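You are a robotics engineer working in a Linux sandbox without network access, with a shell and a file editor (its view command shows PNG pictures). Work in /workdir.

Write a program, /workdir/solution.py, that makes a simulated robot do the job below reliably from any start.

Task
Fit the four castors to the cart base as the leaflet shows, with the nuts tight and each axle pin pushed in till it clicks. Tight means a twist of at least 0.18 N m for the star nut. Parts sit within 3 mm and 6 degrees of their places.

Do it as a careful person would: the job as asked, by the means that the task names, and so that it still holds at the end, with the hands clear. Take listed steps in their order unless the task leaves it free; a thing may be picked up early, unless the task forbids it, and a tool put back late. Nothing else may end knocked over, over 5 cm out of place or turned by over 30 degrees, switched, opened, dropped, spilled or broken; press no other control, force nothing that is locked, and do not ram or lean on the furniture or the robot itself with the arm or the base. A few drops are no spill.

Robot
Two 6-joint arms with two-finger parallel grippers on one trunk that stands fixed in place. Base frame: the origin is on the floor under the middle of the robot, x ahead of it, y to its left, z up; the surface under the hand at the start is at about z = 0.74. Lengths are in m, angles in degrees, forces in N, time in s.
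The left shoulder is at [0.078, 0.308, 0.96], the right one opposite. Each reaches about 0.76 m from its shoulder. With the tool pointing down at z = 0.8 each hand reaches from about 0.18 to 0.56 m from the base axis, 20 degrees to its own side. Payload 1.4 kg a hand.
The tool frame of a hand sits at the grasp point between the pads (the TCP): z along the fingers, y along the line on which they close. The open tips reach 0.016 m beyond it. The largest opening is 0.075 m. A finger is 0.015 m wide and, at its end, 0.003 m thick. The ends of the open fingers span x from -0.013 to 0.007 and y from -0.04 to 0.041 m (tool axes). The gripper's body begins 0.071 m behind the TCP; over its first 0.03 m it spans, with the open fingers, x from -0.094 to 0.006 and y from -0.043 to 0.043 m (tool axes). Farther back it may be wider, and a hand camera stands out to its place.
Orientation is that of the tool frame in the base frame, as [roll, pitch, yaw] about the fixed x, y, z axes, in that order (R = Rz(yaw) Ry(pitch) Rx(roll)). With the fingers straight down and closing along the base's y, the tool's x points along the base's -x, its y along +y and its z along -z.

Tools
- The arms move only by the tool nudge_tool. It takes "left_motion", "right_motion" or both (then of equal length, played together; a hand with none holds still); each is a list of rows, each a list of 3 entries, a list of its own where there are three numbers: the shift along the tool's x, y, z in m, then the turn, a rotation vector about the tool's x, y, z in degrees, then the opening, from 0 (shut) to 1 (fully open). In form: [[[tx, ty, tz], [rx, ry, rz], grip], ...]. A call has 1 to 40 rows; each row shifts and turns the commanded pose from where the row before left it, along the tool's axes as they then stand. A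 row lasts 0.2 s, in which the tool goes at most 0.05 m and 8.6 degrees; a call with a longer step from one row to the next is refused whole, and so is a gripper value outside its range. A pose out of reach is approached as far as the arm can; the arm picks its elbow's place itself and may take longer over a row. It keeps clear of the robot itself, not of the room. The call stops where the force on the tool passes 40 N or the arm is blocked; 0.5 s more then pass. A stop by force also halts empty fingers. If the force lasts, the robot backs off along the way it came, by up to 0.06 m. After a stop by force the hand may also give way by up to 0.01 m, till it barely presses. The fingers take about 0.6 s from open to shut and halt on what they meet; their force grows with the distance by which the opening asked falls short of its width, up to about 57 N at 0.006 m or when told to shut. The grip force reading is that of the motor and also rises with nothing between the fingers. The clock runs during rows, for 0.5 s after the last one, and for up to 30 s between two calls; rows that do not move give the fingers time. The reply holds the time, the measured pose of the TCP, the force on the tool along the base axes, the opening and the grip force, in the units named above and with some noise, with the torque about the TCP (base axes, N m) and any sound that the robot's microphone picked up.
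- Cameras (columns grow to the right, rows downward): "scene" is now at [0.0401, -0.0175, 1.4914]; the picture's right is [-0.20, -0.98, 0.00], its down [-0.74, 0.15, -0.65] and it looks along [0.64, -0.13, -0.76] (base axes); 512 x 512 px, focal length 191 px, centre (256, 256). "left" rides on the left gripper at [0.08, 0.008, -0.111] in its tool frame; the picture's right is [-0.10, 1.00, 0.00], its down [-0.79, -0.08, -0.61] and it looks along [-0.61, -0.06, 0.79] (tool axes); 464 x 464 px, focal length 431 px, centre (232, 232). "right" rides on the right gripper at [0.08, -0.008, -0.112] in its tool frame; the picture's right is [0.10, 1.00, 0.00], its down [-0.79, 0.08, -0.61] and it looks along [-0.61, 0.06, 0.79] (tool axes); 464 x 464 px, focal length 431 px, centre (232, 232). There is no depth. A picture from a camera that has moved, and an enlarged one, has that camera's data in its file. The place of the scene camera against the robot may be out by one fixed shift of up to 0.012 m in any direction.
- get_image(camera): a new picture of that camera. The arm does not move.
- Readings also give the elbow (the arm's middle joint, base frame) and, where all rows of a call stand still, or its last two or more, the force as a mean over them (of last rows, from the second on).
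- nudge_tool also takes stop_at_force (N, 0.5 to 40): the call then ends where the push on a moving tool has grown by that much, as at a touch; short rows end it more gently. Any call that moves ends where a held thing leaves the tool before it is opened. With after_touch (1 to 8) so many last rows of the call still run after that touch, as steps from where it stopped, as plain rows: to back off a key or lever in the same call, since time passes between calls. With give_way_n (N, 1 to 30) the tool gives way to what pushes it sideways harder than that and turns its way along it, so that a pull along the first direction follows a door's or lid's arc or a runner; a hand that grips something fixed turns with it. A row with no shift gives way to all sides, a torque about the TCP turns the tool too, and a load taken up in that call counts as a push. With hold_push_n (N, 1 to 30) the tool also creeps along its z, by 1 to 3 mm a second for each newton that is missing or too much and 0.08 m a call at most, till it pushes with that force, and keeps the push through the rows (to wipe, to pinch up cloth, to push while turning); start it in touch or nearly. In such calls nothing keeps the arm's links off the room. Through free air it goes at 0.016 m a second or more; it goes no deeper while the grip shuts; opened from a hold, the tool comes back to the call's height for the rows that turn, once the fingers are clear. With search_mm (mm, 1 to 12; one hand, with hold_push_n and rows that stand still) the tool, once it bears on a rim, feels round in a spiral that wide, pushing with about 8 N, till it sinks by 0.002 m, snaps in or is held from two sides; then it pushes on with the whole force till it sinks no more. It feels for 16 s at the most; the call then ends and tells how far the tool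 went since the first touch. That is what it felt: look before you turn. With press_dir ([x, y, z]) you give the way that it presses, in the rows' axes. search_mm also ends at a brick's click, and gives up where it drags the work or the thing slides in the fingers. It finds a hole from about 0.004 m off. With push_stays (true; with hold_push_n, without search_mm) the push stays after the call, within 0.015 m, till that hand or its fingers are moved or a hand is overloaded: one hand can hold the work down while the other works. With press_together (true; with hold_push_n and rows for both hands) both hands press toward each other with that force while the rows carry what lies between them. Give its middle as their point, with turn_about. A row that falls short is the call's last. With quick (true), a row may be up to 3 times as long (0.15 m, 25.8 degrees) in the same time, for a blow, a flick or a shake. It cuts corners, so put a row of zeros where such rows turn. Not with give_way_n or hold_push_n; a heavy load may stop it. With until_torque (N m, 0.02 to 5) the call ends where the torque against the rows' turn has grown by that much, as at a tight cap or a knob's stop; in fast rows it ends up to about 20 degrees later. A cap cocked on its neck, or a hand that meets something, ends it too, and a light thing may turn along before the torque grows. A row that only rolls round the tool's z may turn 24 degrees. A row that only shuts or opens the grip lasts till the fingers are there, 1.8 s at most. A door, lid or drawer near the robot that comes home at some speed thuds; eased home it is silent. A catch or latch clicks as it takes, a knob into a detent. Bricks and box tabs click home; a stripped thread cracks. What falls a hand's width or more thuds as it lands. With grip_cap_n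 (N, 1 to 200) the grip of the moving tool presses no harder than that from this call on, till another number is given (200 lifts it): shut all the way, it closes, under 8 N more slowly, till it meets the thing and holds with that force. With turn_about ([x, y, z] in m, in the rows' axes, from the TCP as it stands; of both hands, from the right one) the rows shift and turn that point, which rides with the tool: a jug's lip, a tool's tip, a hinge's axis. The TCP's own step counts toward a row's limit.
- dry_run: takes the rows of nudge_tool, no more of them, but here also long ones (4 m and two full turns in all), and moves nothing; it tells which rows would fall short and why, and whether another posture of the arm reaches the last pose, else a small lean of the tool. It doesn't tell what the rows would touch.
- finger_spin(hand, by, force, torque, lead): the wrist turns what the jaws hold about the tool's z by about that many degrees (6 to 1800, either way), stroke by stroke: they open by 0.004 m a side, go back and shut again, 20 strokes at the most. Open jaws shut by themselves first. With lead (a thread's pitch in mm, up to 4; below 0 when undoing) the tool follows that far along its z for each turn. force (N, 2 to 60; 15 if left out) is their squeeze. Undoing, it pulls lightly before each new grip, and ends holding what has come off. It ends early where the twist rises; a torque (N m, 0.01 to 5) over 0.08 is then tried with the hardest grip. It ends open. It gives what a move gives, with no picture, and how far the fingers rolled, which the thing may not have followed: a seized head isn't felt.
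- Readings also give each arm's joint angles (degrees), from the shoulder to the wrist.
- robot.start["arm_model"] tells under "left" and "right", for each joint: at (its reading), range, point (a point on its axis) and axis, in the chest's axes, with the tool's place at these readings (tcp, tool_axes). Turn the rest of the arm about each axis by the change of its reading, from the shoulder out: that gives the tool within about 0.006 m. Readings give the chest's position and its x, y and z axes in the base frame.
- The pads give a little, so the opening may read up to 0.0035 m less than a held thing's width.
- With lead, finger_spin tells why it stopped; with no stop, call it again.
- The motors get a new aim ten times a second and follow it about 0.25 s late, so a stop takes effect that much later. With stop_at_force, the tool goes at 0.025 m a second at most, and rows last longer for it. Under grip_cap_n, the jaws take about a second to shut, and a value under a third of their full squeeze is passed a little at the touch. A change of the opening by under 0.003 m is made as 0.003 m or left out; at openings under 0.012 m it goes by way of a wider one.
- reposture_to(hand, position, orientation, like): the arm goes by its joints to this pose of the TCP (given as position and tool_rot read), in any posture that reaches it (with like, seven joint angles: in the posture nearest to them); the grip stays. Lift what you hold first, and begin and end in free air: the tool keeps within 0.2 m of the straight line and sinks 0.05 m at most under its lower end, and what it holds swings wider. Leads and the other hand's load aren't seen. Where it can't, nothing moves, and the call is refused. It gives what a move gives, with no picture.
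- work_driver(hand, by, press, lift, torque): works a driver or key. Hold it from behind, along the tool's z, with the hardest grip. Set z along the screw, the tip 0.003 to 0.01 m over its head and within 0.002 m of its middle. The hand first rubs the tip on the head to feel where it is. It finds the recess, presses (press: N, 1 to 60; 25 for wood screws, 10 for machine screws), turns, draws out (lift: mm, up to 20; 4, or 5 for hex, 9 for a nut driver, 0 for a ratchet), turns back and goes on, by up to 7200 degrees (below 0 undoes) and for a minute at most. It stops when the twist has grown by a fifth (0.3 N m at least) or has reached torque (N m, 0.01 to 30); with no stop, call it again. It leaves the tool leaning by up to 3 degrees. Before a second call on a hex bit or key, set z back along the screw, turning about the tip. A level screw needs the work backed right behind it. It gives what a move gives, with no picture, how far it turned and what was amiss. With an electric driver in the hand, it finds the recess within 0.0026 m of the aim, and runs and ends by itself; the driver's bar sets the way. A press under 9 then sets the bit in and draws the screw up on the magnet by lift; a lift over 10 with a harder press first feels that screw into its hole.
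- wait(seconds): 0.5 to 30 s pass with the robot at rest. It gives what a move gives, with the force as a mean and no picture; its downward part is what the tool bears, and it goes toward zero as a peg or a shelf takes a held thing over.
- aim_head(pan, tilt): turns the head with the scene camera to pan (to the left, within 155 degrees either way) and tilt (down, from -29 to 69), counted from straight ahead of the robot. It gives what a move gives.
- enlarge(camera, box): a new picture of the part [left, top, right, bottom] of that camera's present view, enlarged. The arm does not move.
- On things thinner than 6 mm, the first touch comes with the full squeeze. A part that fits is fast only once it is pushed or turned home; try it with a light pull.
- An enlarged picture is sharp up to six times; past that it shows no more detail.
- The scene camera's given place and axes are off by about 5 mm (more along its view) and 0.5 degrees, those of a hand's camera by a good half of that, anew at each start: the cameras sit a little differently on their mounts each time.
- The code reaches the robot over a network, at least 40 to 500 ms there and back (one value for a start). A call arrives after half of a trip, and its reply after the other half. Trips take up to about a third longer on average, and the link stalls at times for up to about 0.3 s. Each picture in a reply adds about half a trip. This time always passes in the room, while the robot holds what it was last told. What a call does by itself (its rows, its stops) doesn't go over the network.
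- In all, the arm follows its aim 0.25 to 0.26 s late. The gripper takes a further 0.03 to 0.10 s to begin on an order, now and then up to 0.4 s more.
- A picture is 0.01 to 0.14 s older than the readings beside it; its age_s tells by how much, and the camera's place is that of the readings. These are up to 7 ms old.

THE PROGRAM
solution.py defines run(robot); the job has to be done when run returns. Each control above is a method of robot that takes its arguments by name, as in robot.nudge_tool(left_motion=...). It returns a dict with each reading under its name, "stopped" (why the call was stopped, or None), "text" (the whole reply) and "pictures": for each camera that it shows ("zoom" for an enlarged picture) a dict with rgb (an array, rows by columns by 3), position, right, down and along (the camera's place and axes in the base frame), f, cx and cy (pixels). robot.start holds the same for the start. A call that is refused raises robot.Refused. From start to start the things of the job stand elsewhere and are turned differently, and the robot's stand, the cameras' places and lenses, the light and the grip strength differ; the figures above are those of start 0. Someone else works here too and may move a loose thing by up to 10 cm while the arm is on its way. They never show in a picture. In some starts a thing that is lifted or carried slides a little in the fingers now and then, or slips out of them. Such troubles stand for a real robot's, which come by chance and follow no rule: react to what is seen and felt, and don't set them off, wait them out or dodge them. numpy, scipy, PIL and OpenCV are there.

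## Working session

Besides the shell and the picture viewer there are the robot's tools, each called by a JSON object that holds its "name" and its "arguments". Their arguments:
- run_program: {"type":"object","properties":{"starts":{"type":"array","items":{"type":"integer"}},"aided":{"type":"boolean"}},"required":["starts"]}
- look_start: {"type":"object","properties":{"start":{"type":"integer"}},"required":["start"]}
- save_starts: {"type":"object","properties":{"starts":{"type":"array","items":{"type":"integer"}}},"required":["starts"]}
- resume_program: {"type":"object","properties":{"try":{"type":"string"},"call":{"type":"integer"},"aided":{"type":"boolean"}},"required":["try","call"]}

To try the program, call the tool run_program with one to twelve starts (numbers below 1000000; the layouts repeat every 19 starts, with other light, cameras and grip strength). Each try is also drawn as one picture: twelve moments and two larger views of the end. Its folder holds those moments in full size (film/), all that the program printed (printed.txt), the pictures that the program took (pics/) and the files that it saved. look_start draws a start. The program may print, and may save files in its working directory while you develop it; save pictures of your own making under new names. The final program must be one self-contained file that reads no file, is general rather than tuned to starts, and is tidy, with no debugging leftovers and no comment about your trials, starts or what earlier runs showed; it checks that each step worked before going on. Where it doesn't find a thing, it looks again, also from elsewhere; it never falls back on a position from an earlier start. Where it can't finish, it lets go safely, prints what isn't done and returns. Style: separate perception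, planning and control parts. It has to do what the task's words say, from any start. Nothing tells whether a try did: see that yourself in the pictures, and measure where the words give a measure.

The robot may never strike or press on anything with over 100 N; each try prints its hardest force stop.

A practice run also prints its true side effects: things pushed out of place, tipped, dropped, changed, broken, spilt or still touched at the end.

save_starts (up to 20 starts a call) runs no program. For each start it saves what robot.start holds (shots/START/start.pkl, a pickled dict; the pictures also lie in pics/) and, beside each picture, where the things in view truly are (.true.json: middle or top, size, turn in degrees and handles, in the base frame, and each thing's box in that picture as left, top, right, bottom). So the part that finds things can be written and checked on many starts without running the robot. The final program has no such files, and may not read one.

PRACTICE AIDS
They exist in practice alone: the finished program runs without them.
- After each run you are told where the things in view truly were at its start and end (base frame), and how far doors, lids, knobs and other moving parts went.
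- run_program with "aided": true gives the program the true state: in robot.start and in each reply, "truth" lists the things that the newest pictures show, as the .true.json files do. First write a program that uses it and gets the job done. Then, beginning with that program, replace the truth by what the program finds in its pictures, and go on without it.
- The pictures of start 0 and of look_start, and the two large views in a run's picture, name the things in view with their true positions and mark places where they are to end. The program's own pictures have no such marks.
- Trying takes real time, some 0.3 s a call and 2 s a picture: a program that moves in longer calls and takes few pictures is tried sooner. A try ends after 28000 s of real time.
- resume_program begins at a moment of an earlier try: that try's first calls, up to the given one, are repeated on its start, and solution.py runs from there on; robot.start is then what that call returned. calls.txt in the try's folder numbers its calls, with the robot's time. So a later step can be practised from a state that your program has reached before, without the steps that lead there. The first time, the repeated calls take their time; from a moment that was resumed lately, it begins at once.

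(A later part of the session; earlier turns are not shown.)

```bash
cd /workdir && cat src/p1_geom.py src/p2_shapes.py
```

```text
"""Fits four castors to a cart base: pads, forks, star nuts, wheels and axle pins."""
import cv2
import numpy as np
from scipy.spatial import ConvexHull
from scipy.spatial.transform import Rotation

MM = 1e-3
DEG = np.pi / 180
HANDS = ("left", "right")


# ---------------------------------------------------------------- geometry

def turn(axis, angle):
    """Rotation matrix about a coordinate axis; the angle may be an array."""
    c, s = np.cos(angle), np.sin(angle)
    i = "xyz".index(axis)
    j, k = (i + 1) % 3, (i + 2) % 3
    R = np.zeros(np.shape(angle) + (3, 3))
    R[..., i, i] = 1
    R[..., j, j] = R[..., k, k] = c
    R[..., k, j], R[..., j, k] = s, -s
    return R


def pose(R=np.eye(3), p=(0, 0, 0)):
    T = np.zeros(np.broadcast_shapes(np.shape(R)[:-2], np.shape(p)[:-1]) + (4, 4))
    T[..., :3, :3], T[..., :3, 3], T[..., 3, 3] = R, p, 1
    return T


def shift(x=0., y=0., z=0.):
    return pose(p=(x, y, z))


def inv(T):
    R = np.swapaxes(T[..., :3, :3], -1, -2)
    return pose(R, -(R @ T[..., :3, 3:])[..., 0])


def apply(T, P):
    return np.asarray(P) @ np.swapaxes(T[..., :3, :3], -1, -2) + T[..., None, :3, 3] \
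        if np.ndim(P) > 1 else T[..., :3, :3] @ np.asarray(P) + T[..., :3, 3]


def exp_rot(v):
    return Rotation.from_rotvec(v).as_matrix()


def log_rot(R):
    return Rotation.from_matrix(R).as_rotvec()


def moved(T, d):
    """T shifted by d[:3] and turned about its own origin by d[3:], both in the outer axes."""
    return pose(exp_rot(d[3:]) @ T[:3, :3], T[:3, 3] + d[:3])


def difference(A, B):
    """The d for which moved(B, d) is A."""
    return np.r_[A[:3, 3] - B[:3, 3], log_rot(A[:3, :3] @ B[:3, :3].T)]


def wrap(angle, period=2 * np.pi):
    return (angle + period / 2) % period - period / 2


def heading(v):
    return np.arctan2(v[..., 1], v[..., 0])


def hanging(yaw=0., tilt=0., lean=0.):
    """Tool axes with the fingers down, tilted away from the camera's side and leant sideways."""
    return turn("z", yaw) @ turn("y", np.pi - tilt) @ turn("x", lean)


# ---------------------------------------------------------------- kinematics

class Chain:
    """One arm. Joints: azimuth, shoulder, elbow (0 is straight), wrist pitch, lean and roll."""
    HUB, UPPER, FORE, WRIST = .02, .264, .25225, .074
    TCP = np.array([.044, 0, .1663])
    LOW = np.array([-100, -80, 0, -74.2, -88, -118]) * DEG
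    HIGH = np.array([100, 110, 161, 101.8, 88, 118]) * DEG

    def __init__(self, start, hand):
        points = np.array(start["arm_model"][hand]["point"]) + np.round(start["chest position"], 3)
        self.root = np.array([points[0, 0], points[0, 1], points[1, 2]])

    def forward(self, q):
        q = np.moveaxis(q, -1, 0)
        a = np.cumsum(q[1:4], 0)
        links = np.array([self.UPPER, self.FORE, self.WRIST])
        r, z = self.HUB + np.tensordot(links, np.sin(a), 1), np.tensordot(links, np.cos(a), 1)
        R = turn("z", q[0]) @ turn("y", a[2]) @ turn("x", q[4]) @ turn("z", q[5])
        return pose(R, self.root + np.stack([r * np.cos(q[0]), r * np.sin(q[0]), z], -1) + R @ self.TCP)

    def inverse(self, T):
        """Joint angles for a pose; the elbow is negative by the amount that the arm falls short."""
        R = T[..., :3, :3]
        W = T[..., :3, 3] - R @ self.TCP - self.root
        azimuth = heading(W)
        M = turn("z", -azimuth) @ R
        pitch = np.arctan2(M[..., 0, 2], M[..., 2, 2]) % (2 * np.pi)
        r = np.hypot(W[..., 0], W[..., 1]) - self.HUB - self.WRIST * np.sin(pitch)
        z = W[..., 2] - self.WRIST * np.cos(pitch)
        c = (r * r + z * z - self.UPPER ** 2 - self.FORE ** 2) / (2 * self.UPPER * self.FORE)
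        elbow = np.arccos(np.clip(c, -1, 1))
        shoulder = np.arctan2(r, z) - np.arctan2(self.FORE * np.sin(elbow), self.UPPER + self.FORE * np.cos(elbow))
        return np.stack([azimuth, shoulder, elbow - np.maximum(c - 1, 0), pitch - shoulder - elbow,
                         np.arcsin(np.clip(-M[..., 1, 2], -1, 1)), np.arctan2(M[..., 1, 0], M[..., 1, 1])], -1)

    def jacobian(self, q):
        T = self.forward(np.r_[q[None], q + 1e-6 * np.eye(6)])
        return np.array([difference(t, T[0]) for t in T[1:]]).T / 1e-6

    def slack(self, q):
        """Distance to the nearest joint limit; the elbow counts as straight well before it is."""
        room = np.minimum(q - self.LOW, self.HIGH - q)
        room[..., 2] -= 14 * DEG
        return room.min(-1)

    def between(self, A, B, s):
        """Poses on the way from A to B: the wrist swings round the root, the height changes evenly."""
        ends = []
        for T in (A, B):
            q = self.inverse(T)
            W = T[:3, 3] - T[:3, :3] @ self.TCP - self.root
            ends.append([q[0], q[1:4].sum(), q[4], q[5], np.hypot(*W[:2]), T[2, 3]])
        azimuth, pitch, lean, roll, r, z = (np.outer(1 - s, ends[0]) + np.outer(s, ends[1])).T
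        R = turn("z", azimuth) @ turn("y", pitch) @ turn("x", lean) @ turn("z", roll)
        p = self.root + np.stack([r * np.cos(azimuth), r * np.sin(azimuth), z], -1) + R @ self.TCP
        p[:, 2] = z
        return pose(R, p)


# ---------------------------------------------------------------- models of the kit (drawn in mm)

ANY, DARK, RED, BLUE = range(4)   # how a surface stands out from what lies behind it


def block(xs, ys, zs):
    return np.array([(x, y, z) for x in xs for y in ys for z in zs], float)


def lathe(profile, axis=2, centre=(0, 0, 0), sides=24):
    """Corners of a turned body; the profile lists (radius, place along the axis)."""
    a = np.arange(sides) * 2 * np.pi / sides
    rings = [np.c_[r * np.cos(a), r * np.sin(a), np.full(sides, h)] for r, h in profile]
    return np.roll(np.concatenate(rings), axis + 1, 1) + centre


class Solid:
    def __init__(self, corners):
        self.hull = ConvexHull(np.asarray(corners, float) * MM)
        self.corners = self.hull.points[self.hull.vertices]
        self.planes = np.unique(self.hull.equations.round(7), axis=0)
        self.centre = (self.corners.min(0) + self.corners.max(0)) / 2
        self.radius = np.linalg.norm(self.corners - self.centre, axis=1).max()

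    def depth(self, P):
        return -(P @ self.planes[:, :3].T + self.planes[:, 3]).max(1)

    def hides(self, eye, P, margin):
        """Which sight lines from the eye to the points P pass through the solid, grown by the margin."""
        a = self.planes[:, :3] @ eye + self.planes[:, 3] - margin
        b = P @ self.planes[:, :3].T + self.planes[:, 3] - margin
        t = a / np.where(a == b, 1e-12, a - b)
        enter = np.where(a > 0, np.where(b >= 0, 2, t), 0).max(1)
        return enter < np.where((a <= 0) & (b > 0), t, 1).min(1)


class Shape:
    """Convex solids, with points on their edges: place, direction, both face normals, tone, crease weight."""

    def __init__(self):
        self.solids, self.rows, self.owner = [], [], []

    def solid(self, corners, tone=ANY, step=2.5, crease=.5):
        solid = Solid(corners)
        hull, due = solid.hull, .5
        for i, face in enumerate(hull.simplices if tone is not None else []):
            for k, j in enumerate(hull.neighbors[i]):
                n, m = hull.equations[i, :3], hull.equations[j, :3]
                if j < i or n @ m > .99999:
                    continue
                a, b = hull.points[np.delete(face, k)]
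                length = np.linalg.norm(b - a)
                count, due = divmod(due + length / (step * MM), 1)
                for s in (np.arange(count) + .5) / max(count, 1):
                    self.rows.append(np.r_[a + s * (b - a), (b - a) / length, n, m, tone, crease * (n @ m < .8)])
                    self.owner.append(len(self.solids))
        self.solids.append(solid)
        return self

    def ring(self, centre, radius, axis, facing=1, count=12, weight=1.):
        """The rim of a hole or of a patch of colour on a flat face."""
        normal = np.eye(3)[axis] * facing
        for spoke in lathe([(1, 0)], axis, sides=count):
            self.rows.append(np.r_[(centre + radius * spoke) * MM, np.cross(normal, spoke), normal, normal, ANY, weight])
            self.owner.append(-1)
        return self

    def done(self, keep=None):
        rows, owner = np.reshape(self.rows, (-1, 14)), np.array(self.owner)
        for i, solid in enumerate(self.solids):
            free = (owner == i) | (owner < 0) | (solid.depth(rows[:, :3]) < -.05 * MM)
            rows, owner = rows[free], owner[free]
        self.rows = rows[keep(rows[:, :3] / MM)] if keep else rows
        corners = np.concatenate([s.corners for s in self.solids])
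        self.corners = corners[ConvexHull(corners).vertices]
        self.centre = (corners.min(0) + corners.max(0)) / 2
        self.radius = np.linalg.norm(corners - self.centre, axis=1).max()
        return self

    def outline(self, eye):
        """Edge points that face the eye: place, direction, inward direction, tone and weight."""
        P, D, n, m = self.rows[:, :12].reshape(-1, 4, 3).transpose(1, 0, 2)
        front, other = ((eye - P) * n).sum(1) > 0, ((eye - P) * m).sum(1) > 0
        rim = front != other
        weight = np.where(rim, 1, front * self.rows[:, 13])
        rows = np.c_[P, D, -n - m, self.rows[:, 12] * rim, weight][weight > 0]
        for solid in self.solids:
            rows = rows[~solid.hides(eye, rows[:, :3], -.15 * MM)]
        return rows


BOARD_HALF, BOARD_THICK = np.array([.175, .44]), .009
BASE_HALF, BASE_TOP = np.array([.102, .152]), .025
STUD, PEG = (78, 67), (78, 127)
STUD_HEIGHT, PEG_HEIGHT = 24, 12
FORK_HOLES, AXLE = (-35, 25), np.array([25, 0, 35])


def board_shape():
    x, y = BOARD_HALF / MM
    return (Shape().solid(block((-x, x), (-y, y), (-9, -1)), step=10, crease=0)
            .solid(block((4 - x, x - 4), (4 - y, y - 4), (-.9, 0)), step=10, crease=1)
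            .done(lambda P: (P[:, 2] < -8) | (P[:, 2] > -.1) | (P[:, 2] < -.95)))


def base_shape():
    (x, y), top = BASE_HALF / MM, BASE_TOP / MM
    shape = Shape().solid(np.r_[block((-x, x), (-y, y), (0, top - 1.5)),
                                block((1.5 - x, x - 1.5), (1.5 - y, y - 1.5), (top,))], step=6, crease=0)
    for sx in (1, -1):
        for sy in (1, -1):
            for (px, py), h in ((STUD, STUD_HEIGHT), (PEG, PEG_HEIGHT)):
                shape.solid(lathe([(3, top), (3, top + h - 2), (2, top + h)], 2, (sx * px, sy * py, 0), 16), step=2, crease=0)
    return shape.done()


def pad_shape():
    shape = Shape().solid(block((-52, 52), (-25, 25), (0, 8)), DARK, 3, .3)
    for x in (-30, 30):
        shape.ring((x, 0, 8), 4, 2)
    return shape.done()


def fork_shape():
    shape = Shape().solid(block((-52, 52), (-18, 18), (0, 4)))
    cheek = [(2, 4), (2, 7), (15.3, 42), (18.5, 44), (31.5, 44), (34.7, 42), (48, 7), (48, 4)]
    for side in (1, -1):
        shape.solid([(x, side * y, z) for x, z in cheek for y in (11, 14)], step=3)
        shape.ring(AXLE + (0, 12.5 * side + 1.5, 0), 3.5, 1, 1, 8)
    shape.ring(AXLE + (0, 11, 0), 3.5, 1, -1, 8)
    shape.solid(lathe([(8.5, -14), (8, -16), (6, -17.5)], 1, AXLE, 16), DARK, crease=0)
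    for x in (10.3, 39.6):
        shape.solid(block((x - 1.5, x + 1.5), (-11, 11), (4, 10.3)), None)
    for x in FORK_HOLES:
        shape.ring((x, 0, 4), 3.8, 2)
    return shape.done()


def nut_shape():
    shape = Shape().solid(lathe([(11.9, 6), (11.9, 16)]), DARK, 1.5, .3).solid(lathe([(8, 0), (8, 6)]), DARK, 2, 0)
    for lobe in lathe([(9.5, 0)], sides=6):
        shape.solid(lathe([(4.5, 6), (4.5, 16)], 2, lobe, 12), DARK, 1.5, .3)
    return shape.ring((0, 0, 16), 3.2, 2, 1, 10).ring((0, 0, 0), 3.2, 2, -1, 10).done()


def wheel_shape():
    shape = Shape().solid(lathe([(25, -10), (27, -8), (27, 8), (25, 10)], 1, sides=40), BLUE, 3, 0)
    for side in (1, -1):
        shape.ring((0, 10 * side, 0), 19, 1, side, 36).ring((0, 10 * side, 0), 3.5, 1, side, 10)
    return shape.done()


def pin_shape():
    return (Shape().solid(lathe([(7, -14), (7, 0)], 0), RED, 1.5, 0)
            .solid(lathe([(3, 0), (3, 24), (1.8, 28)], 0, sides=16), step=2, crease=0).done())


def cradle_shape():
    return Shape().solid(block((-22, 22), (-14, 14), (0, 8)), None).done()


def rest_shape():
    return (Shape().solid(block((-14, -8), (-9, 9), (0, 7)), None)
            .solid(block((11, 23), (-7, 7), (0, 11)), None)
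            .solid(block((11, 23), (4, 7), (11, 15)), None).solid(block((11, 23), (-7, -4), (11, 15)), None).done())


FINGER = np.array([   # z, x of the straight edge, x of the flared edge, inner face, outer face
    (16, 5.6, -3.5, .3, 2.4), (14.2, 6.6, -5.5, .3, 2.8), (-7, 6.6, -25.8, .6, 7.0),
    (-32, 6.6, -49, 2, 15.9), (-71, 6.6, -94, 3, 30)])


def finger_shape(side):
    shape = Shape()
    for rows in (FINGER[:3], FINGER[2:]):
        corners = [(x, side * y, z) for z, front, back, inner, outer in rows
                   for x, y in ((front, inner), (front, outer), (back, inner), (back, inner + 2))]
        shape.solid(corners, DARK, 1.5, 0)
    return shape.done(lambda P: P[:, 2] > -30)


SHAPES = dict(board=board_shape(), base=base_shape(), pad=pad_shape(), fork=fork_shape(), nut=nut_shape(),
              wheel=wheel_shape(), pin=pin_shape(), cradle=cradle_shape(), rest=rest_shape())
```

```bash
cd /workdir && cat src/p3_vision.py src/p4_world.py
```

```text
# ---------------------------------------------------------------- perception: what is believed

class Belief:
    """One Gaussian over the small corrections of every frame and joint."""

    def __init__(self):
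        self.x, self.P = np.zeros(0), np.zeros((0, 0))

    def claim(self, count):
        self.x, self.P = np.pad(self.x, (0, count)), np.pad(self.P, (0, count))
        return np.arange(len(self.x) - count, len(self.x))

    def reset(self, index, sigma):
        self.x[index] = self.P[index] = self.P[:, index] = 0
        self.loosen(index, sigma)

    def loosen(self, index, sigma):
        self.P[index, index] += np.square(sigma)


def spread(shift_mm, turn_deg):
    return np.r_[np.ones(3) * shift_mm * MM, np.ones(3) * turn_deg * DEG]


class Frame:
    """A pose that rides on a parent, known up to a correction in the belief; with a shape, a thing."""

    def __init__(self, belief, kind=None, shape=None):
        self.belief, self.index = belief, belief.claim(6)
        self.kind, self.shape = kind, shape or SHAPES.get(kind)
        self.parent, self.anchor = None, np.eye(4)
        self.lost, self.site = False, None

    def put(self, T, parent, sigma):
        self.parent, self.anchor, self.lost = parent, inv(parent.T) @ T if parent else T, False
        self.belief.reset(self.index, sigma)
        return self

    def loosen(self, sigma):
        self.belief.loosen(self.index, sigma)

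    @property
    def local(self):
        return moved(self.anchor, self.belief.x[self.index])

    @property
    def T(self):
        return self.parent.T @ self.local if self.parent else self.local

    @property
    def middle(self):
        return apply(self.T, self.shape.centre)

    def twists(self):
        """How the frame moves, as speed at the origin and spin, with each number of the belief."""
        S = self.parent.twists() if self.parent else np.zeros((6, len(self.belief.x)))
        R = self.parent.T[:3, :3] if self.parent else np.eye(3)
        S[:, self.index] = np.block([[R, np.cross(self.T[:3, 3], R.T).T], [0 * R, R]])
        return S


class Tool:
    """Where a gripper truly is: the read joint angles plus fixed offsets and a part that wanders with posture."""
    OFFSET = np.array([1.5, 2, 2, 3, 3, 3]) * DEG
    WANDER = np.array([.2, .3, .3, .5, .4, .4]) * DEG

    def __init__(self, belief, chain, T):
        self.belief, self.chain, self.q = belief, chain, chain.inverse(T)
        self.fixed, self.wandering = belief.claim(6), belief.claim(6)
        belief.reset(self.fixed, self.OFFSET)
        belief.reset(self.wandering, self.WANDER)
        self.seen_at, self.cache = self.q, (None, None)

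    @property
    def offset(self):
        return self.belief.x[self.fixed] + self.belief.x[self.wandering]

    @property
    def T(self):
        q = self.q + self.offset
        if self.cache[0] != q.tobytes():
            self.cache = q.tobytes(), self.chain.forward(q)
        return self.cache[1]

    def twists(self):
        J = self.chain.jacobian(self.q + self.offset)
        J[:3] += np.cross(self.T[:3, 3], J[3:].T).T
        S = np.zeros((6, len(self.belief.x)))
        S[:, self.fixed] = S[:, self.wandering] = J
        return S

    def drift(self):
        """Forgets the wandering part by as much as the posture has changed since the last picture."""
        kept = np.exp(-np.linalg.norm(self.q - self.seen_at) / 1.5 - .02)
        self.belief.x[self.wandering] *= kept
        self.belief.P[self.wandering] *= kept
        self.belief.P[:, self.wandering] *= kept
        self.belief.loosen(self.wandering, self.WANDER * np.sqrt(1 - kept ** 2))
        self.seen_at = self.q


# ---------------------------------------------------------------- perception: pictures

def camera_pose(picture):
    axes = np.array([picture["right"], picture["down"], picture["along"]]).T
    return pose(Rotation.from_matrix(axes).as_matrix(), picture["position"])


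class View:
    """A picture with its camera: projects edges and finds them again in the pixels."""
    OPPONENT = np.array([[1 / 3, 1 / 3, 1 / 3], [2.5, -2.5, 0], [-.75, -.75, 1.5]], np.float32).T
    TONES = np.array([[0, 0, 0], [-1, .6, .67], [0, .5, 0], [0, -.4, 1.3]], np.float32)
    BORDER = 96

    def __init__(self, picture, camera, last_row=None):
        self.camera, self.f = camera, picture["f"]
        self.centre = np.array([picture["cx"], picture["cy"]])
        self.rgb = cv2.GaussianBlur(picture["rgb"].astype(np.float32), (0, 0), .7)
        self.limit = np.array([self.rgb.shape[1], last_row or self.rgb.shape[0]])
        self.slopes, self.maps = None, {}

    def pixels(self, P, T=None):
        Y = apply(inv(self.camera.T if T is None else T), P)
        return self.f * Y[..., :2] / np.maximum(Y[..., 2:], .01) + self.centre

    def inside(self, uv, margin=3):
        return ((uv > margin) & (uv < self.limit - margin)).all(-1)

    def on_plane(self, uv, z):
        T = self.camera.T
        ray = T[:3, :3] @ np.r_[(uv - self.centre) / self.f, 1]
        return T[:3, 3] + ray * (z - T[2, 3]) / ray[2]

    def edges(self, shape, T, blockers=(), clip=True):
        """Visible edge points of a shape: place, pixel, inward normal in the picture, tone, weight."""
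        C = self.camera.T
        rows = shape.outline(apply(inv(T), C[:3, 3]))
        P = apply(T, rows[:, :3])
        uv = self.pixels(P, C)
        seen = self.inside(uv) if clip else np.ones(len(P), bool)
        for other, into, margin in blockers:
            eye, Q = apply(into, C[:3, 3]), apply(into, P)
            rays = (Q - eye) / np.linalg.norm(Q - eye, axis=1)[:, None]
            for solid in other.solids:
                near = seen & (np.linalg.norm(np.cross(rays, solid.centre - eye), axis=1) < solid.radius + margin)
                if near.any():
                    seen[near] = ~solid.hides(eye, Q[near], margin)
        rows, P, uv = rows[seen], P[seen], uv[seen]
        along, inward = (self.pixels(P + 1e-4 * rows[:, k:k + 3] @ T[:3, :3].T, C) - uv for k in (3, 6))
        normal = along[:, ::-1] * (-1, 1) / (np.linalg.norm(along, axis=1)[:, None] + 1e-12)
        normal *= np.where((normal * inward).sum(1) < 0, -1, 1)[:, None]
        return np.c_[P, uv, normal, rows[:, 9:]]

    def contrast(self, step, tone):
        """Strength of a step in log colour, for the tone that is expected on its inner side."""
        step = step @ self.OPPONENT
        return np.where(tone == ANY, np.linalg.norm(step, axis=-1), (step * self.TONES[tone]).sum(-1))

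    def match(self, edges, reach):
        """For each edge point, the distance along its normal to the likeliest edge, and how clear that is."""
        uv, normal = edges[:, None, 3:5], edges[:, None, 5:7]
        s = np.arange(-reach - 1, reach + 1.1, .5)
        profile = 0
        for aside in (-1.5, 0, 1.5):
            at = (uv + s[:, None] * normal + aside * normal[..., ::-1] * (1, -1) - .5).astype(np.float32)
            profile = profile + cv2.remap(self.rgb, at[..., 0], at[..., 1], cv2.INTER_LINEAR,
                                          borderMode=cv2.BORDER_REPLICATE) / 3
        step = profile[:, 2:] - profile[:, :-2]
        slope = np.linalg.norm(step, axis=2)
        strength = self.contrast(step / (profile[:, 1:-1] + 12), edges[:, 7:8].astype(int))[:, 1:-1].clip(0)
        peak = (slope[:, 1:-1] >= slope[:, :-2]) & (slope[:, 1:-1] > slope[:, 2:])
        merit = peak * strength / (strength + .06) * np.exp(-.5 * (s[2:-2] / reach) ** 2)
        i, k = np.arange(len(edges)), merit.argmax(1)
        a, b, c = slope[i, k], slope[i, k + 1], slope[i, k + 2]
        found = merit[i, k] > 0
        clear = ((strength[i, k] - .012) / (strength[i, k] + .04)).clip(0)
        return found * (s[k + 2] + .25 * (a - c) / np.minimum(a - 2 * b + c, -1e-9)), found * clear

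    def response(self, tone, sector):
        """Half-size map of how well an edge of this tone and direction fits at each pixel."""
        key = tone, sector % (8 if tone == ANY else 16)
        if key not in self.maps:
            if self.slopes is None:
                half = np.log(cv2.resize(self.rgb, None, fx=.5, fy=.5, interpolation=cv2.INTER_AREA) + 12)
                self.slopes = cv2.Sobel(half, -1, 1, 0) / 8, cv2.Sobel(half, -1, 0, 1) / 8
            (dx, dy), c, s = self.slopes, np.float32(np.cos(sector * np.pi / 8)), np.float32(np.sin(sector * np.pi / 8))
            fit = (self.contrast(dx * c + dy * s, tone) - np.abs(self.contrast(dy * c - dx * s, tone))).clip(0)
            fit = cv2.GaussianBlur(cv2.dilate(fit / (fit + .05), np.ones((3, 3))), (0, 0), 1)
            fit[self.limit[1] // 2:] = .25
            self.maps[key] = np.pad(fit, self.BORDER, constant_values=.25)
        return self.maps[key]

    def slide(self, edges, span, count=80, peaks=1):
        """The best shifts in pixels, within the span, of a set of edge points, each with its score."""
        span = min(int(span / 2) + 1, self.BORDER * 2 // 3)
        cells = (edges[:, 3:5] / 2).astype(int) + self.BORDER - span
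        usable = ((cells >= 0) & (cells < self.limit // 2 + 2 * (self.BORDER - span))).all(1)
        if usable.sum() < max(8, len(edges) / 2):
            return [(0., np.zeros(2))]
        weight = np.cumsum(edges[:, 8] * usable)
        picked = np.searchsorted(weight, (np.arange(count) + .5) / count * weight[-1])
        sectors = np.round(heading(edges[picked, 5:7]) * 8 / np.pi)
        total = np.zeros((2 * span + 1, 2 * span + 1), np.float32)
        for u, v, tone, sector in np.c_[cells[picked], edges[picked, 7], sectors].astype(int).tolist():
            total += self.response(tone, sector)[v:v + 2 * span + 1, u:u + 2 * span + 1]
        best = []
        for _ in range(peaks):
            _, top, _, at = cv2.minMaxLoc(total)
            best.append((top / count, 2. * (np.array(at) - span)))
            cv2.circle(total, at, 12, 0, -1)
        return best


class Fit:
    """Corrects the belief until the edges of the given things lie on those of one picture."""
    NOISE = 1.2

    def __init__(self, view, things, blockers):
        self.view, self.things, self.blockers = view, things, blockers
        self.belief = view.camera.belief
        self.prior = self.belief.x.copy()
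        self.scores, self.counts, self.information = {}, {}, None

    def edges(self, things=None):
        """The visible edge points of each thing."""
        view, eye = self.view, self.view.camera.T[:3, 3]
        poses = {b: b.T for b in self.blockers + self.things}
        rays = {b: apply(T, b.shape.centre) - eye for b, T in poses.items()}
        cones = {b: (r / np.linalg.norm(r), np.arcsin(min(1, b.shape.radius / np.linalg.norm(r)))) for b, r in rays.items()}

        def overlap(a, b):
            return np.arccos(np.clip(a[0] @ b[0], -1, 1)) < a[1] + b[1]

        field = view.camera.T[:3, :3] @ np.r_[(view.limit / 2 - view.centre) / view.f, 1]
        field = field / np.linalg.norm(field), np.arctan(np.linalg.norm(view.limit) / 2 / view.f)
        found = {}
        for thing in things or self.things:
            if overlap(cones[thing], field):
                others = [(b.shape, inv(poses[b]), (.8 if b.kind == "finger" else -.3) * MM) for b in self.blockers
                          if b is not thing and overlap(cones[b], cones[thing])]
                edges = view.edges(thing.shape, poses[thing], others)
                if len(edges) > 3:
                    found[thing] = edges
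        return found

    def jacobian(self, found):
        """Change of each edge point's pixel along its normal with each number of the belief."""
        C, camera = self.view.camera.T, self.view.camera.twists()
        blocks = []
        for thing, edges in found.items():
            Y, n = apply(inv(C), edges[:, :3]), edges[:, 5:7]
            g = (self.view.f / Y[:, 2:] * np.c_[n, -(n * Y[:, :2]).sum(1) / Y[:, 2]]) @ C[:3, :3].T
            blocks.append(np.c_[g, np.cross(edges[:, :3], g)] @ (thing.twists() - camera))
        return np.concatenate(blocks)

    def solve(self, J, distance, weight, scale):
        used = np.flatnonzero(np.abs(J).max(0) > 1e-6)
        J, P = J[:, used], self.belief.P
        target = distance + J @ (self.belief.x - self.prior)[used]
        error = distance
        for _ in range(3):
            w = weight / (1 + (error / scale) ** 2) ** 2 / self.NOISE ** 2
            H = J.T @ (J * w[:, None])
            A = np.eye(len(used)) + H @ P[np.ix_(used, used)]
            change = P[:, used] @ np.linalg.solve(A, J.T @ (w * target))
            error = target - J @ change[used]
        self.belief.x[:] = self.prior + change
        self.information = used, A, H
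        return error

    def doubt(self, found):
        """Typical uncertainty, in pixels, of where these edges lie."""
        J = self.jacobian(found)
        return np.sqrt(((J @ self.belief.P) * J).sum(1).mean())

    def jump(self, found, span):
        """Slides and rolls the given edges over the picture as one, and starts from where they fit best."""
        edges = np.concatenate(list(found.values()))
        offset = edges[:, 3:5] - edges[:, 3:5].mean(0)
        grid = np.arange(-2, 3) if span > 24 else np.arange(-1, 2)
        trials = []
        for roll in grid * 1.5 * DEG:
            for zoom in grid * .02:
                move = zoom * offset + roll * offset[:, ::-1] * (-1, 1)
                trial = edges.copy()
                trial[:, 3:5] += move
                score, slid = self.view.slide(trial, span, 150)[0]
                trials.append((score, move + slid))
        move = max(trials, key=lambda t: t[0])[1]
        self.solve(self.jacobian(found), (move * edges[:, 5:7]).sum(1), edges[:, 8], 1e3)

    def refine(self, reaches=(7, 5, 4, 3, 2, 2)):
        for reach in reaches:
            found = self.edges()
            if not found:
                return
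            edges = np.concatenate(list(found.values()))
            distance, clear = self.view.match(edges, reach)
            error = self.solve(self.jacobian(found), distance, clear * edges[:, 8], .35 * reach + .2)
        hits = clear * np.exp(-.5 * (error / .8) ** 2)
        ends = np.cumsum([len(e) for e in found.values()])[:-1]
        self.counts = {t: e[:, 8].sum() for t, e in found.items()}
        self.scores = {t: np.average(h, weights=found[t][:, 8]) for t, h in zip(found, np.split(hits, ends))}

    def keep(self):
        if self.information:
            (used, A, H), P = self.information, self.belief.P
            P -= P[:, used] @ np.linalg.solve(A, H) @ P[used]
            P[:] = (P + P.T) / 2

    def undo(self):
        self.belief.x[:] = self.prior
        self.information = None


# ---------------------------------------------------------------- perception: the workplace

TABLE_Z = .74
PARTS = ("pad", "fork", "wheel", "pin", "nut")
RESTS = dict(   # the ways a thing can lie: its turn from upright, the period and the step of its heading
    board=[(np.eye(3), 180, 3)],
    base=[(np.eye(3), 180, 4)],
    pad=[(np.eye(3), 180, 7.5)],
    fork=[(np.eye(3), 360, 7.5)],
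    wheel=[(np.eye(3), 180, 12)],
    pin=[(np.eye(3), 360, 15)],
    nut=[(np.eye(3), 60, 15), (turn("x", 53 * DEG), 360, 30)])
CLEAR = dict(board=.25, base=.3, pad=.35, fork=.3, wheel=.35, pin=.35, nut=.35, finger=.3)   # least score of a true fit


class Trouble(Exception):
    """A step that did not work."""


class World:
    """Finds the kit with the head camera and keeps track of it with the hand cameras."""

    def __init__(self, robot, chains):
        self.robot, self.belief = robot, Belief()
        self.board, self.base = Frame(self.belief, "board"), Frame(self.belief, "base")
        self.parts = [Frame(self.belief, kind) for kind in PARTS for _ in range(4)]
        self.holders, self.head = [], None
        for thing in [self.board, self.base] + self.parts:
            thing.lost = True
        self.tools, self.cameras, self.fingers = {}, {}, {}
        for hand, chain in chains.items():
            read = read_pose(robot.start, hand)
            tool = self.tools[hand] = Tool(self.belief, chain, read)
            mount = inv(read) @ camera_pose(robot.start["pictures"][hand])
            self.cameras[hand] = Frame(self.belief).put(tool.T @ mount, tool, spread(2, .3))
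            self.fingers[hand] = [Frame(self.belief, "finger", finger_shape(side)).put(tool.T, tool, spread(.1, 0))
                                  for side in (1, -1)]

    def known(self):
        return [t for t in [self.board, self.base] + self.parts if not t.lost]

    def held(self, hand):
        return next((t for t in self.parts if t.parent is self.tools[hand] and not t.lost), None)

    def standing(self):
        return [t for t in self.known() if not isinstance(t.parent, Tool)]

    def support(self, point, margin=0.):
        """Height of the table, board or base under a point, with these grown by the margin."""
        if self.board.lost:
            return TABLE_Z
        for thing, half, top in ((self.base, BASE_HALF, BASE_TOP), (self.board, BOARD_HALF, 0)):
            if not thing.lost and (np.abs(apply(inv(thing.T), point)[:2]) < half + margin).all():
                return thing.T[2, 3] + top
        return self.board.T[2, 3] - BOARD_THICK

    def lying(self, kind, R, point, floor=None):
        """The pose of a thing with these axes whose middle is over the point and which touches what is under it."""
        shape = SHAPES[kind]
        floor = self.support(point) if floor is None else floor
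        return pose(R, np.r_[point[:2] - (R @ shape.centre)[:2], floor - (shape.corners @ R[2]).min()])

    def lay(self, thing, T, mm=3., deg=5.):
        """Believes that a loose thing lies at T; it is level and at its height unless something may prop it up."""
        middle = apply(T, thing.shape.centre)
        if thing is self.board:
            return thing.put(T, None, spread((20, 20, 1), (.05, .05, 2)))
        on_edge = thing.kind in ("nut", "pin") and self.support(middle, .015) != self.support(middle, -.015)
        propped = on_edge or thing.kind == "pin" or thing.kind == "nut" and abs(T[2, 2]) < .95
        height, tilt = (3, 6) if propped else (.3, .3)
        return thing.put(T, self.board, spread((mm, mm, height), (tilt, tilt, deg)))

    def search(self, view, kind, centres, span, rests=None, lift=0.):
        """Likely poses of a thing within the span of the given points, each with its score."""
        shape, found = SHAPES[kind], []
        for centre in centres:
            floor = self.support(centre) + lift
            reach = span * view.f / np.linalg.norm(centre - view.camera.T[:3, 3])
            for R in rests or [turn("z", a * DEG) @ R for R, period, step in RESTS[kind] for a in np.arange(0, period, step)]:
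                T = self.lying(kind, R, centre, floor)
                middle = apply(T, shape.centre)
                for score, slid in view.slide(view.edges(shape, T, clip=False), reach, 60, 2):
                    found.append((score, view, R, view.pixels(middle) + slid, middle[2], floor - lift))
        found.sort(key=lambda f: -f[0])
        poses = []
        for score, view, R, uv, z, floor in found[:120]:
            floor_there = self.support(view.on_plane(uv, z))
            point = view.on_plane(uv, z + floor_there - floor)
            poses.append((score, view, self.lying(kind, R, point, floor_there + lift)))
        return poses

    def try_pose(self, view, thing, T, blockers):
        """The score and the refined pose of a thing assumed to lie near T; the belief about it is spent."""
        fit = Fit(view, [self.lay(thing, T)], blockers)
        if thing.kind not in PARTS and fit.edges():
            fit.jump(fit.edges(), 12)
        fit.refine((6, 4, 3, 2))
        score, T = fit.scores.get(thing, 0) * min(1, fit.counts.get(thing, 0) / 20), thing.T
        fit.undo()
        thing.lost = True
        return score, T

    def adopt(self, things, guesses, blockers=(), tries=3):
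        """Gives lost things of one kind the best of the guessed poses that hold up and aren't taken."""
        shape = things[0].shape
        apart = 1.2 * np.sort(np.ptp(shape.corners, axis=0))[1] / 2

        def same(A, B):
            return np.linalg.norm(apply(A, shape.centre) - apply(B, shape.centre)) < apart

        taken = [t.T for t in self.standing() if t.kind == things[0].kind]
        blockers, tried = self.standing() + list(blockers), []
        for _, view, T in sorted(guesses, key=lambda g: -g[0]):
            if len(tried) < (len(things) + 2) * tries and not any(same(T, U) for U in taken) \
                    and sum(same(T, U) for _, U in tried) < tries:
                tried.append(self.try_pose(view, things[0], T, blockers))
        waiting = list(things)
        for score, T in sorted(tried, key=lambda t: -t[0]):
            if waiting and score > CLEAR[waiting[0].kind] + .05 and not any(same(T, U) for U in taken):
                self.lay(waiting.pop(0), T)
                taken.append(T)
        self.tried = tried

    def confirm(self, view, things, blockers, hunt=False):
        """Fits things to a picture, leaving out those that are not where they were thought to be."""
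        scores = {}
        for _ in range(2):
            fit = Fit(view, things, blockers)
            found = fit.edges()
            if found and (hunt or fit.doubt(found) > 2):
                fit.jump(found, 12 + 3 * fit.doubt(found))
            fit.refine()
            scores.update({t: s for t, s in fit.scores.items() if fit.counts[t] > 12})
            amiss = [t for t in fit.scores if fit.scores[t] < CLEAR[t.kind]]
            if not amiss:
                break
            things = [t for t in fit.scores if t not in amiss]
            fit.undo()
        fit.keep()
        return scores

    def zoom(self, point, half):
        """An enlarged head-camera picture of the surroundings of a point."""
        u, v = self.wide.pixels(point)
        w = int(half * self.wide.f / np.linalg.norm(point - self.head.T[:3, 3]))
        u, v = (int(np.clip(c, w, n - w)) for c, n in zip((u, v), self.wide.limit))
        return View(self.robot.enlarge(camera="scene", box=[u - w, v - w, u + w, v + w])["pictures"]["zoom"], self.head)

    def grid(self, xs, ys):
        return [apply(self.board.T, (x, y, 0)) for x in xs for y in ys]

    def find_board(self):
        picture = self.robot.get_image(camera="scene")["pictures"]["scene"]
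        self.head = Frame(self.belief).put(camera_pose(picture), None, spread(8, .5))
        self.wide = View(picture, self.head)
        view = self.zoom(np.array([.5, 0, TABLE_Z]), .6)
        centres = [np.array([x, y, TABLE_Z]) for x in np.arange(.42, .63, .04) for y in np.arange(-.2, .21, .08)]
        headings = [turn("z", a * DEG) for a in np.arange(-12, 12.1, 2)]
        self.adopt([self.board], self.search(view, "board", centres, .05, headings))
        if self.board.lost:
            raise Trouble("the kit's board is not in sight")
        self.confirm(view, [self.board], [])

    def survey(self):
        """Checks every thing with the head camera and looks for those that are lost."""
        first = self.board.lost
        if first:
            self.find_board()
        for _ in range(2):
            if self.base.lost:
                view = self.zoom(self.board.middle, .36)
                self.adopt([self.base], self.search(view, "base", self.grid((-.1, -.03, .04), (-.08, 0, .08)), .05))
            middles = self.grid([-.005], (.42, .14, -.14, -.42))
            views, scores = [self.zoom(middle, .23) for middle in middles], {}
            for view in views:
                for thing, score in self.confirm(view, self.standing(), self.standing() + self.holders).items():
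                    scores[thing] = max(score, scores.get(thing, 0))
            for thing, score in scores.items():
                thing.lost = thing is not self.board and thing.site is None and score < CLEAR[thing.kind]
            if not self.base.lost:
                break
        for kind in PARTS:
            lost = [t for t in self.parts if t.kind == kind and t.lost]
            guesses = []
            for view, middle in zip(views, middles) if lost else []:
                centres = [middle + (x, y, 0) for x in (-.16, -.04, .08, .2) for y in (-.07, .07)]
                guesses += self.search(view, kind, centres, .08, lift=.007 * (first and kind == "pin"))
            if lost:
                self.adopt(lost, guesses)
                DEBUG(kind, [round(t[0], 2) for t in self.tried])
        for view in views:
            self.confirm(view, self.standing(), self.standing() + self.holders)
        if first:
            self.add_holders()

    def add_holders(self):
        """Wheels come in cradles and pins on rests, which stay where they are."""
        for part in self.parts:
            if part.kind in ("wheel", "pin") and not part.lost:
                T = pose(turn("z", heading(part.T[:3, 0])), np.r_[part.T[:2, 3], self.board.T[2, 3]])
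                self.holders.append(Frame(self.belief, "cradle" if part.kind == "wheel" else "rest").put(T, part, 0))
                if part.kind == "pin":
                    part.put(T @ shift(z=.014), self.board, spread((3, 3, .3), (1, 1, 4)))

    def hand_view(self, hand, gap):
        picture = self.robot.get_image(camera=hand)["pictures"][hand]
        tool, camera = self.tools[hand], self.cameras[hand]
        tool.q = tool.chain.inverse(camera_pose(picture) @ inv(camera.anchor))
        tool.drift()
        for finger, side in zip(self.fingers[hand], (1, -1)):
            finger.anchor = shift(y=side * gap / 2)
        return View(picture, camera, 365)

    def look(self, hand, gap):
        """Updates the belief from a hand-camera picture; gives the score of each thing in sight."""
        view = self.view = self.hand_view(hand, gap)
        held, things = self.held(hand), self.standing()
        blockers = things + self.holders + self.fingers[hand] + [held] * bool(held)
        if not held:
            self.confirm(view, self.fingers[hand], self.fingers[hand])
        for thing in things[1:]:
            thing.loosen(spread((.1, .1, 0), (0, 0, .05)))
        scores = self.confirm(view, things, blockers)
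        return scores


def read_pose(reply, hand):
    return pose(Rotation.from_euler("xyz", reply[hand + "_tool_rot"], degrees=True).as_matrix(), reply[hand + "_position"])
```

```bash
cd /workdir && cat dev/rec.py dev/off.py dev/exp5.py mont.py; ls runs/008_start0 runs/008_start0/film; cat shots/0/pics/*scene.true.json | head -80
```

```text
# ---- development only
import pickle, time, sys
np.set_printoptions(precision=2, suppress=True, linewidth=200)
class Rec:
    def __init__(s, robot):
        s._r = robot; s.start = robot.start; s.Refused = robot.Refused
        s.f = open('calls.pkl', 'wb'); s.n = 0; s.t0 = time.time()
        s._put('start', {}, robot.start)
    def _put(s, name, kw, r):
        r = dict(r)
        if r.get('pictures'):
            r['pictures'] = {k: dict(v, rgb=cv2.imencode('.png', np.ascontiguousarray(v['rgb']))[1].tobytes()) for k, v in r['pictures'].items()}
        pickle.dump((name, kw, r, time.time() - s.t0), s.f); s.f.flush()
    def __getattr__(s, name):
        fn = getattr(s._r, name)
        def call(**kw):
            r = fn(**kw); s.n += 1; s._put(name, kw, r); return r
        return call
"""offline helpers: import * after building the source parts"""
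import sys,pickle,json,glob,time
from PIL import Image
import os
for f in sorted(glob.glob('/workdir/src/p*.py')): exec(compile(open(f).read(),f,'exec'))
np.set_printoptions(precision=2,suppress=True,linewidth=200)
def calls(d,pics=True):
    out=[];f=open((d if d.startswith('/') else '/workdir/runs/'+d)+'/calls.pkl','rb')
    while True:
        try: c=pickle.load(f)
        except Exception: return out
        if pics: dec(c)
        out.append(c)
def dec(c):
    for v in (c[2].get('pictures') or {}).values():
        if isinstance(v['rgb'],bytes): v['rgb']=cv2.imdecode(np.frombuffer(v['rgb'],np.uint8),1)
    return c
def pic(c): return list(dec(c)[2]['pictures'].values())[0]
def readT(r,h): return pose(Rotation.from_euler('xyz',r[h+'_tool_rot'],degrees=True).as_matrix(),r[h+'_position'])
def tile(ims,cols,out='/workdir/pics/m.png',size=None):
    if size: ims=[cv2.resize(i,(size,int(size*i.shape[0]/i.shape[1])),interpolation=cv2.INTER_AREA) for i in ims]
    h=max(i.shape[0] for i in ims);w=max(i.shape[1] for i in ims)
    W=np.zeros((h*((len(ims)+cols-1)//cols),w*min(cols,len(ims)),3),np.uint8)
    for k,i in enumerate(ims):
        if i.ndim==2: i=np.dstack([i]*3)
        W[k//cols*h:k//cols*h+i.shape[0],k%cols*w:k%cols*w+i.shape[1]]=i
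    Image.fromarray(W).save(out)
def crop(im,box,sc,gain=1,grid=10):
    l,t,r,b=box
    im=cv2.resize(im[t:b,l:r],None,fx=sc,fy=sc,interpolation=cv2.INTER_CUBIC)
    im=np.clip(im*float(gain),0,255).astype(np.uint8)
    for x in range((l//grid+1)*grid,r,grid):
        cv2.line(im,(int((x-l)*sc),0),(int((x-l)*sc),6),(255,255,0),1)
        if x%(2*grid)==0: cv2.putText(im,str(x),(int((x-l)*sc)-10,18),0,.35,(255,255,0))
    for y in range((t//grid+1)*grid,b,grid):
        cv2.line(im,(0,int((y-t)*sc)),(6,int((y-t)*sc)),(255,255,0),1)
        if y%(2*grid)==0: cv2.putText(im,str(y),(8,int((y-t)*sc)+4),0,.35,(255,255,0))
    return im
def draw(view,found,sc=1,gain=1.):
    im=cv2.resize(np.clip(view.rgb*gain,0,255).astype(np.uint8),None,fx=sc,fy=sc,interpolation=cv2.INTER_CUBIC)
    for e in (found.values() if isinstance(found,dict) else found):
        for u,v,w in np.c_[e[:,3:5]*sc,e[:,8]]:
            if 0<=u<im.shape[1] and 0<=v<im.shape[0]: im[max(0,int(v)-1):int(v)+1,int(u)]=(255,0,255) if w==1 else (0,255,255)
    return im
def DEBUG(*a): print(*a)
NAMES={'cart base':'base','bumper pad':'pad','castor fork':'fork','castor wheel':'wheel','axle pin':'pin','star nut':'nut'}
def versus(W,truth,kinds=None):
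    out=[]
    for t in truth:
        k=NAMES.get(t['name'])
        c=[p for p in W.known() if p.kind==k]
        if not c or kinds and k not in kinds: continue
        p=min(c,key=lambda p:np.linalg.norm(p.middle-t['centre']));out.append((k,(p.middle-t['centre'])*1e3,np.arccos(np.clip(p.T[2,2],-1,1))/DEG,t['tilt']))
    return out
class Fake:
    def __init__(s,C): s.C=C;s.start=dec(C[0])[2];s.queue=[]
    def get_image(s,camera): return dec(s.queue.pop(0))[2]
    def enlarge(s,camera,box):
        if box[2]-box[0]>150:
            p=dict(pic(s.C[4]));l,t,r,b=box;k=512/(r-l)
            p.update(rgb=cv2.resize(p['rgb'][t:b,l:r],(512,512),interpolation=cv2.INTER_CUBIC),f=p['f']*k,cx=(p['cx']-l)*k,cy=(p['cy']-t)*k)
            return {'pictures':{'zoom':p}}
        s.n=getattr(s,'n',-1)+1;return dec(s.C[5+s.n%4])[2]
class A0:
    def __init__(s,robot,h):
        s.robot,s.h=robot,h;s.chain=Chain(robot.start,h);s.r=robot.start;s.cmd=s.read();s.g=1.
    def read(s): return pose(Rotation.from_euler('xyz',s.r[s.h+'_tool_rot'],degrees=True).as_matrix(),s.r[s.h+'_position'])
    def send(s,Ts,**kw):
        rows=[]
        for T in Ts:
            D=inv(s.cmd)@T;rows.append([D[:3,3].tolist(),(log_rot(D[:3,:3])/DEG).tolist(),s.g]);s.cmd=T
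        s.r=s.robot.nudge_tool(**{s.h+'_motion':rows},**kw)
        if s.r['stopped'] or 'reach' in s.r['text']: print(s.r['text'][:300]);s.cmd=s.read()
    def go(s,T):
        P=s.chain.between(s.cmd,T,np.linspace(0,1,21));d=np.array([difference(a,b) for a,b in zip(P[1:],P)])
        n=int(np.ceil(max(np.linalg.norm(d[:,:3],axis=1).max()/.04,np.linalg.norm(d[:,3:],axis=1).max()/(8*DEG))*20))+1
        s.send(s.chain.between(s.cmd,T,np.arange(1,n+1)/n))
def run(robot):
    robot=Rec(robot);rng=np.random.default_rng(0)
    arms={h:A0(robot,h) for h in HANDS}
    def park(h):
        sg=1 if h=='left' else -1
        arms[h].go(pose(hanging(sg*60*DEG),(.18,sg*.51,.95)))
    for h in HANDS: park(h)
    robot.aim_head(pan=0,tilt=56)
    p=robot.get_image(camera='scene')['pictures']['scene']
    for y in(.42,.14,-.14,-.42):
        Y=np.array([p['right'],p['down'],p['along']])@(np.array([.51,y,.76])-p['position']);u,v=256+p['f']*Y[:2]/Y[2];w=p['f']*.235
        robot.enlarge(camera='scene',box=[int(u-w),int(v-w),int(u-w)+int(2*w),int(v-w)+int(2*w)])
    yc=[t for t in robot.start['truth'] if t['name']=='cart base'][0]['centre'][1]
    L,R=arms['left'],arms['right']
    for A,ps in((L,[(.42,.28,.92,0,10),(.5,.26,.90,-80,5),(.50,.06,.90,-30,25),(.392,.24,.83,-90,0),(.474,.378,.82,-90,0)]),
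                (R,[(.42,-.26,.92,0,10),(.50,-.26,.90,80,5),(.50,-.06,.90,30,25),(.474,-.221,.84,0,10),(.45,-.305,.82,0,10),(.45,-.29,.84,90,0)])):
        for i,(x,y,z,yaw,tilt) in enumerate(ps):
            T=pose(hanging(yaw*DEG,tilt*DEG),(x,y+yc,z))
            while A.chain.slack(A.chain.inverse(T))<4*DEG and T[0,3]>.3: T[0,3]-=.01
            A.go(T);robot.get_image(camera=A.h)
            if i==2:
                for g in(.5,.15,1.): A.g=g;A.send([A.cmd]*4);robot.get_image(camera=A.h)
        A.go(shift(z=.08)@A.cmd);park(A.h)
    print('time',R.r['time'],time.time()-robot.t0)
    for x in(.35,.50):
        T=pose(hanging(-90*DEG),(x,.1,.86));L.go(T)
        for i in range(6): L.send([T])
        for i in range(6):
            L.send([shift(z=.01)@T,shift(z=.02)@T]);L.send([shift(z=.01)@T,T])
        for i in range(10): L.send([shift(z=-.002*(i+1))@T])
        for i in range(3):
            L.send([shift(z=.01)@T,shift(z=.02)@T]);L.send([shift(z=.02-.002*(k+1))@T for k in range(10)])
        L.go(shift(z=.03)@T)
    print('time',L.r['time'],time.time()-robot.t0)
import sys
from PIL import Image, ImageDraw
def mont(files,out,cols=3,size=None):
    ims=[Image.open(f).convert('RGB') for f in files]
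    s=size or max(max(i.size) for i in ims)
    rows=(len(ims)+cols-1)//cols
    W=Image.new('RGB',(s*min(cols,len(ims)),s*rows))
    for k,(f,im) in enumerate(zip(files,ims)):
        sc=s/max(im.size); im=im.resize((int(im.size[0]*sc),int(im.size[1]*sc)),Image.LANCZOS)
        ImageDraw.Draw(im).text((3,3),f.split('/')[-1],fill=(255,255,0))
        W.paste(im,((k%cols)*s,(k//cols)*s))
    W.save(out)
if __name__=='__main__':
    cols=int(sys.argv[1]); size=int(sys.argv[2]) or None
    mont(sys.argv[3:],'/workdir/pics/m.png',cols,size)
runs/008_start0:
calls.pkl
calls.txt
film
film.png
pics
printed.txt
solution.py

runs/008_start0/film:
00_0s.png
01_7s.png
02_27s.png
03_42s.png
04_53s.png
05_65s.png
06_82s.png
07_93s.png
08_105s.png
09_118s.png
10_139s.png
11_152s.png
{"time_s": 0.0, "things": [{"name": "cart base", "centre": [0.545, -0.08, 0.773], "size": [0.304, 0.204, 0.049], "yaw": -90.0, "tilt": 0, "foot_top_z": [0.749, 0.798], "box": [212, 250, 285, 299]}, {"name": "bumper pad", "centre": [0.37, 0.287, 0.753], "size": [0.104, 0.05, 0.008], "yaw": 104.0, "tilt": 0, "foot_top_z": [0.749, 0.757], "box": [144, 314, 175, 338]}, {"name": "castor fork", "centre": [0.392, 0.16, 0.771], "size": [0.104, 0.044, 0.036], "yaw": -90.0, "tilt": 90, "foot_top_z": [0.749, 0.793], "box": [180, 307, 207, 321]}, {"name": "castor wheel", "centre": [0.392, -0.301, 0.776], "size": [0.054, 0.054, 0.02], "yaw": -90.0, "tilt": 90, "foot_top_z": [0.748, 0.804], "box": [298, 286, 312, 297]}, {"name": "bumper pad", "centre": [0.474, 0.298, 0.753], "size": [0.104, 0.05, 0.008], "yaw": -90.0, "tilt": 0, "foot_top_z": [0.749, 0.757], "box": [146, 294, 174, 310]}, {"name": "castor fork", "centre": [0.474, 0.16, 0.771], "size": [0.104, 0.044, 0.036], "yaw": -90.0, "tilt": 90, "foot_top_z": [0.749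, 0.793], "box": [181, 289, 207, 302]}, {"name": "castor wheel", "centre": [0.474, -0.301, 0.776], "size": [0.054, 0.054, 0.02], "yaw": -90.0, "tilt": 90, "foot_top_z": [0.747, 0.804], "box": [294, 271, 305, 281]}, {"name": "bumper pad", "centre": [0.556, 0.298, 0.753], "size": [0.104, 0.05, 0.008], "yaw": -90.0, "tilt": 0, "foot_top_z": [0.749, 0.757], "box": [149, 278, 175, 292]}, {"name": "castor fork", "centre": [0.556, 0.16, 0.771], "size": [0.104, 0.044, 0.036], "yaw": -90.0, "tilt": 90, "foot_top_z": [0.749, 0.793], "box": [183, 273, 206, 286]}, {"name": "castor wheel", "centre": [0.556, -0.301, 0.776], "size": [0.054, 0.054, 0.02], "yaw": -90.0, "tilt": 90, "foot_top_z": [0.747, 0.804]}, {"name": "bumper pad", "centre": [0.638, 0.298, 0.753], "size": [0.104, 0.05, 0.008], "yaw": -90.0, "tilt": 0, "foot_top_z": [0.749, 0.757], "box": [152, 264, 177, 277]}, {"name": "castor fork", "centre": [0.638, 0.16, 0.771], "size": [0.104, 0.044, 0.036], "yaw": -90.0, "tilt": 90, "foot_top_z": [0.749, 0.793], "box": [183, 259, 206, 271]}, {"name": "castor wheel", "centre": [0.638, -0.301, 0.776], "size": [0.054, 0.054, 0.02], "yaw": -90.0, "tilt": 90, "foot_top_z": [0.747, 0.804]}, {"name": "axle pin", "centre": [0.397, -0.385, 0.763], "size": [0.014, 0.014, 0.042], "yaw": -90.0, "tilt": 90, "foot_top_z": [0.756, 0.771]}, {"name": "axle pin", "centre": [0.479, -0.385, 0.763], "size": [0.014, 0.014, 0.042], "yaw": -90.0, "tilt": 90, "foot_top_z": [0.756, 0.771]}, {"name": "axle pin", "centre": [0.561, -0.385, 0.763], "size": [0.014, 0.014, 0.042], "yaw": -90.0, "tilt": 90, "foot_top_z": [0.756, 0.771]}]}
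```

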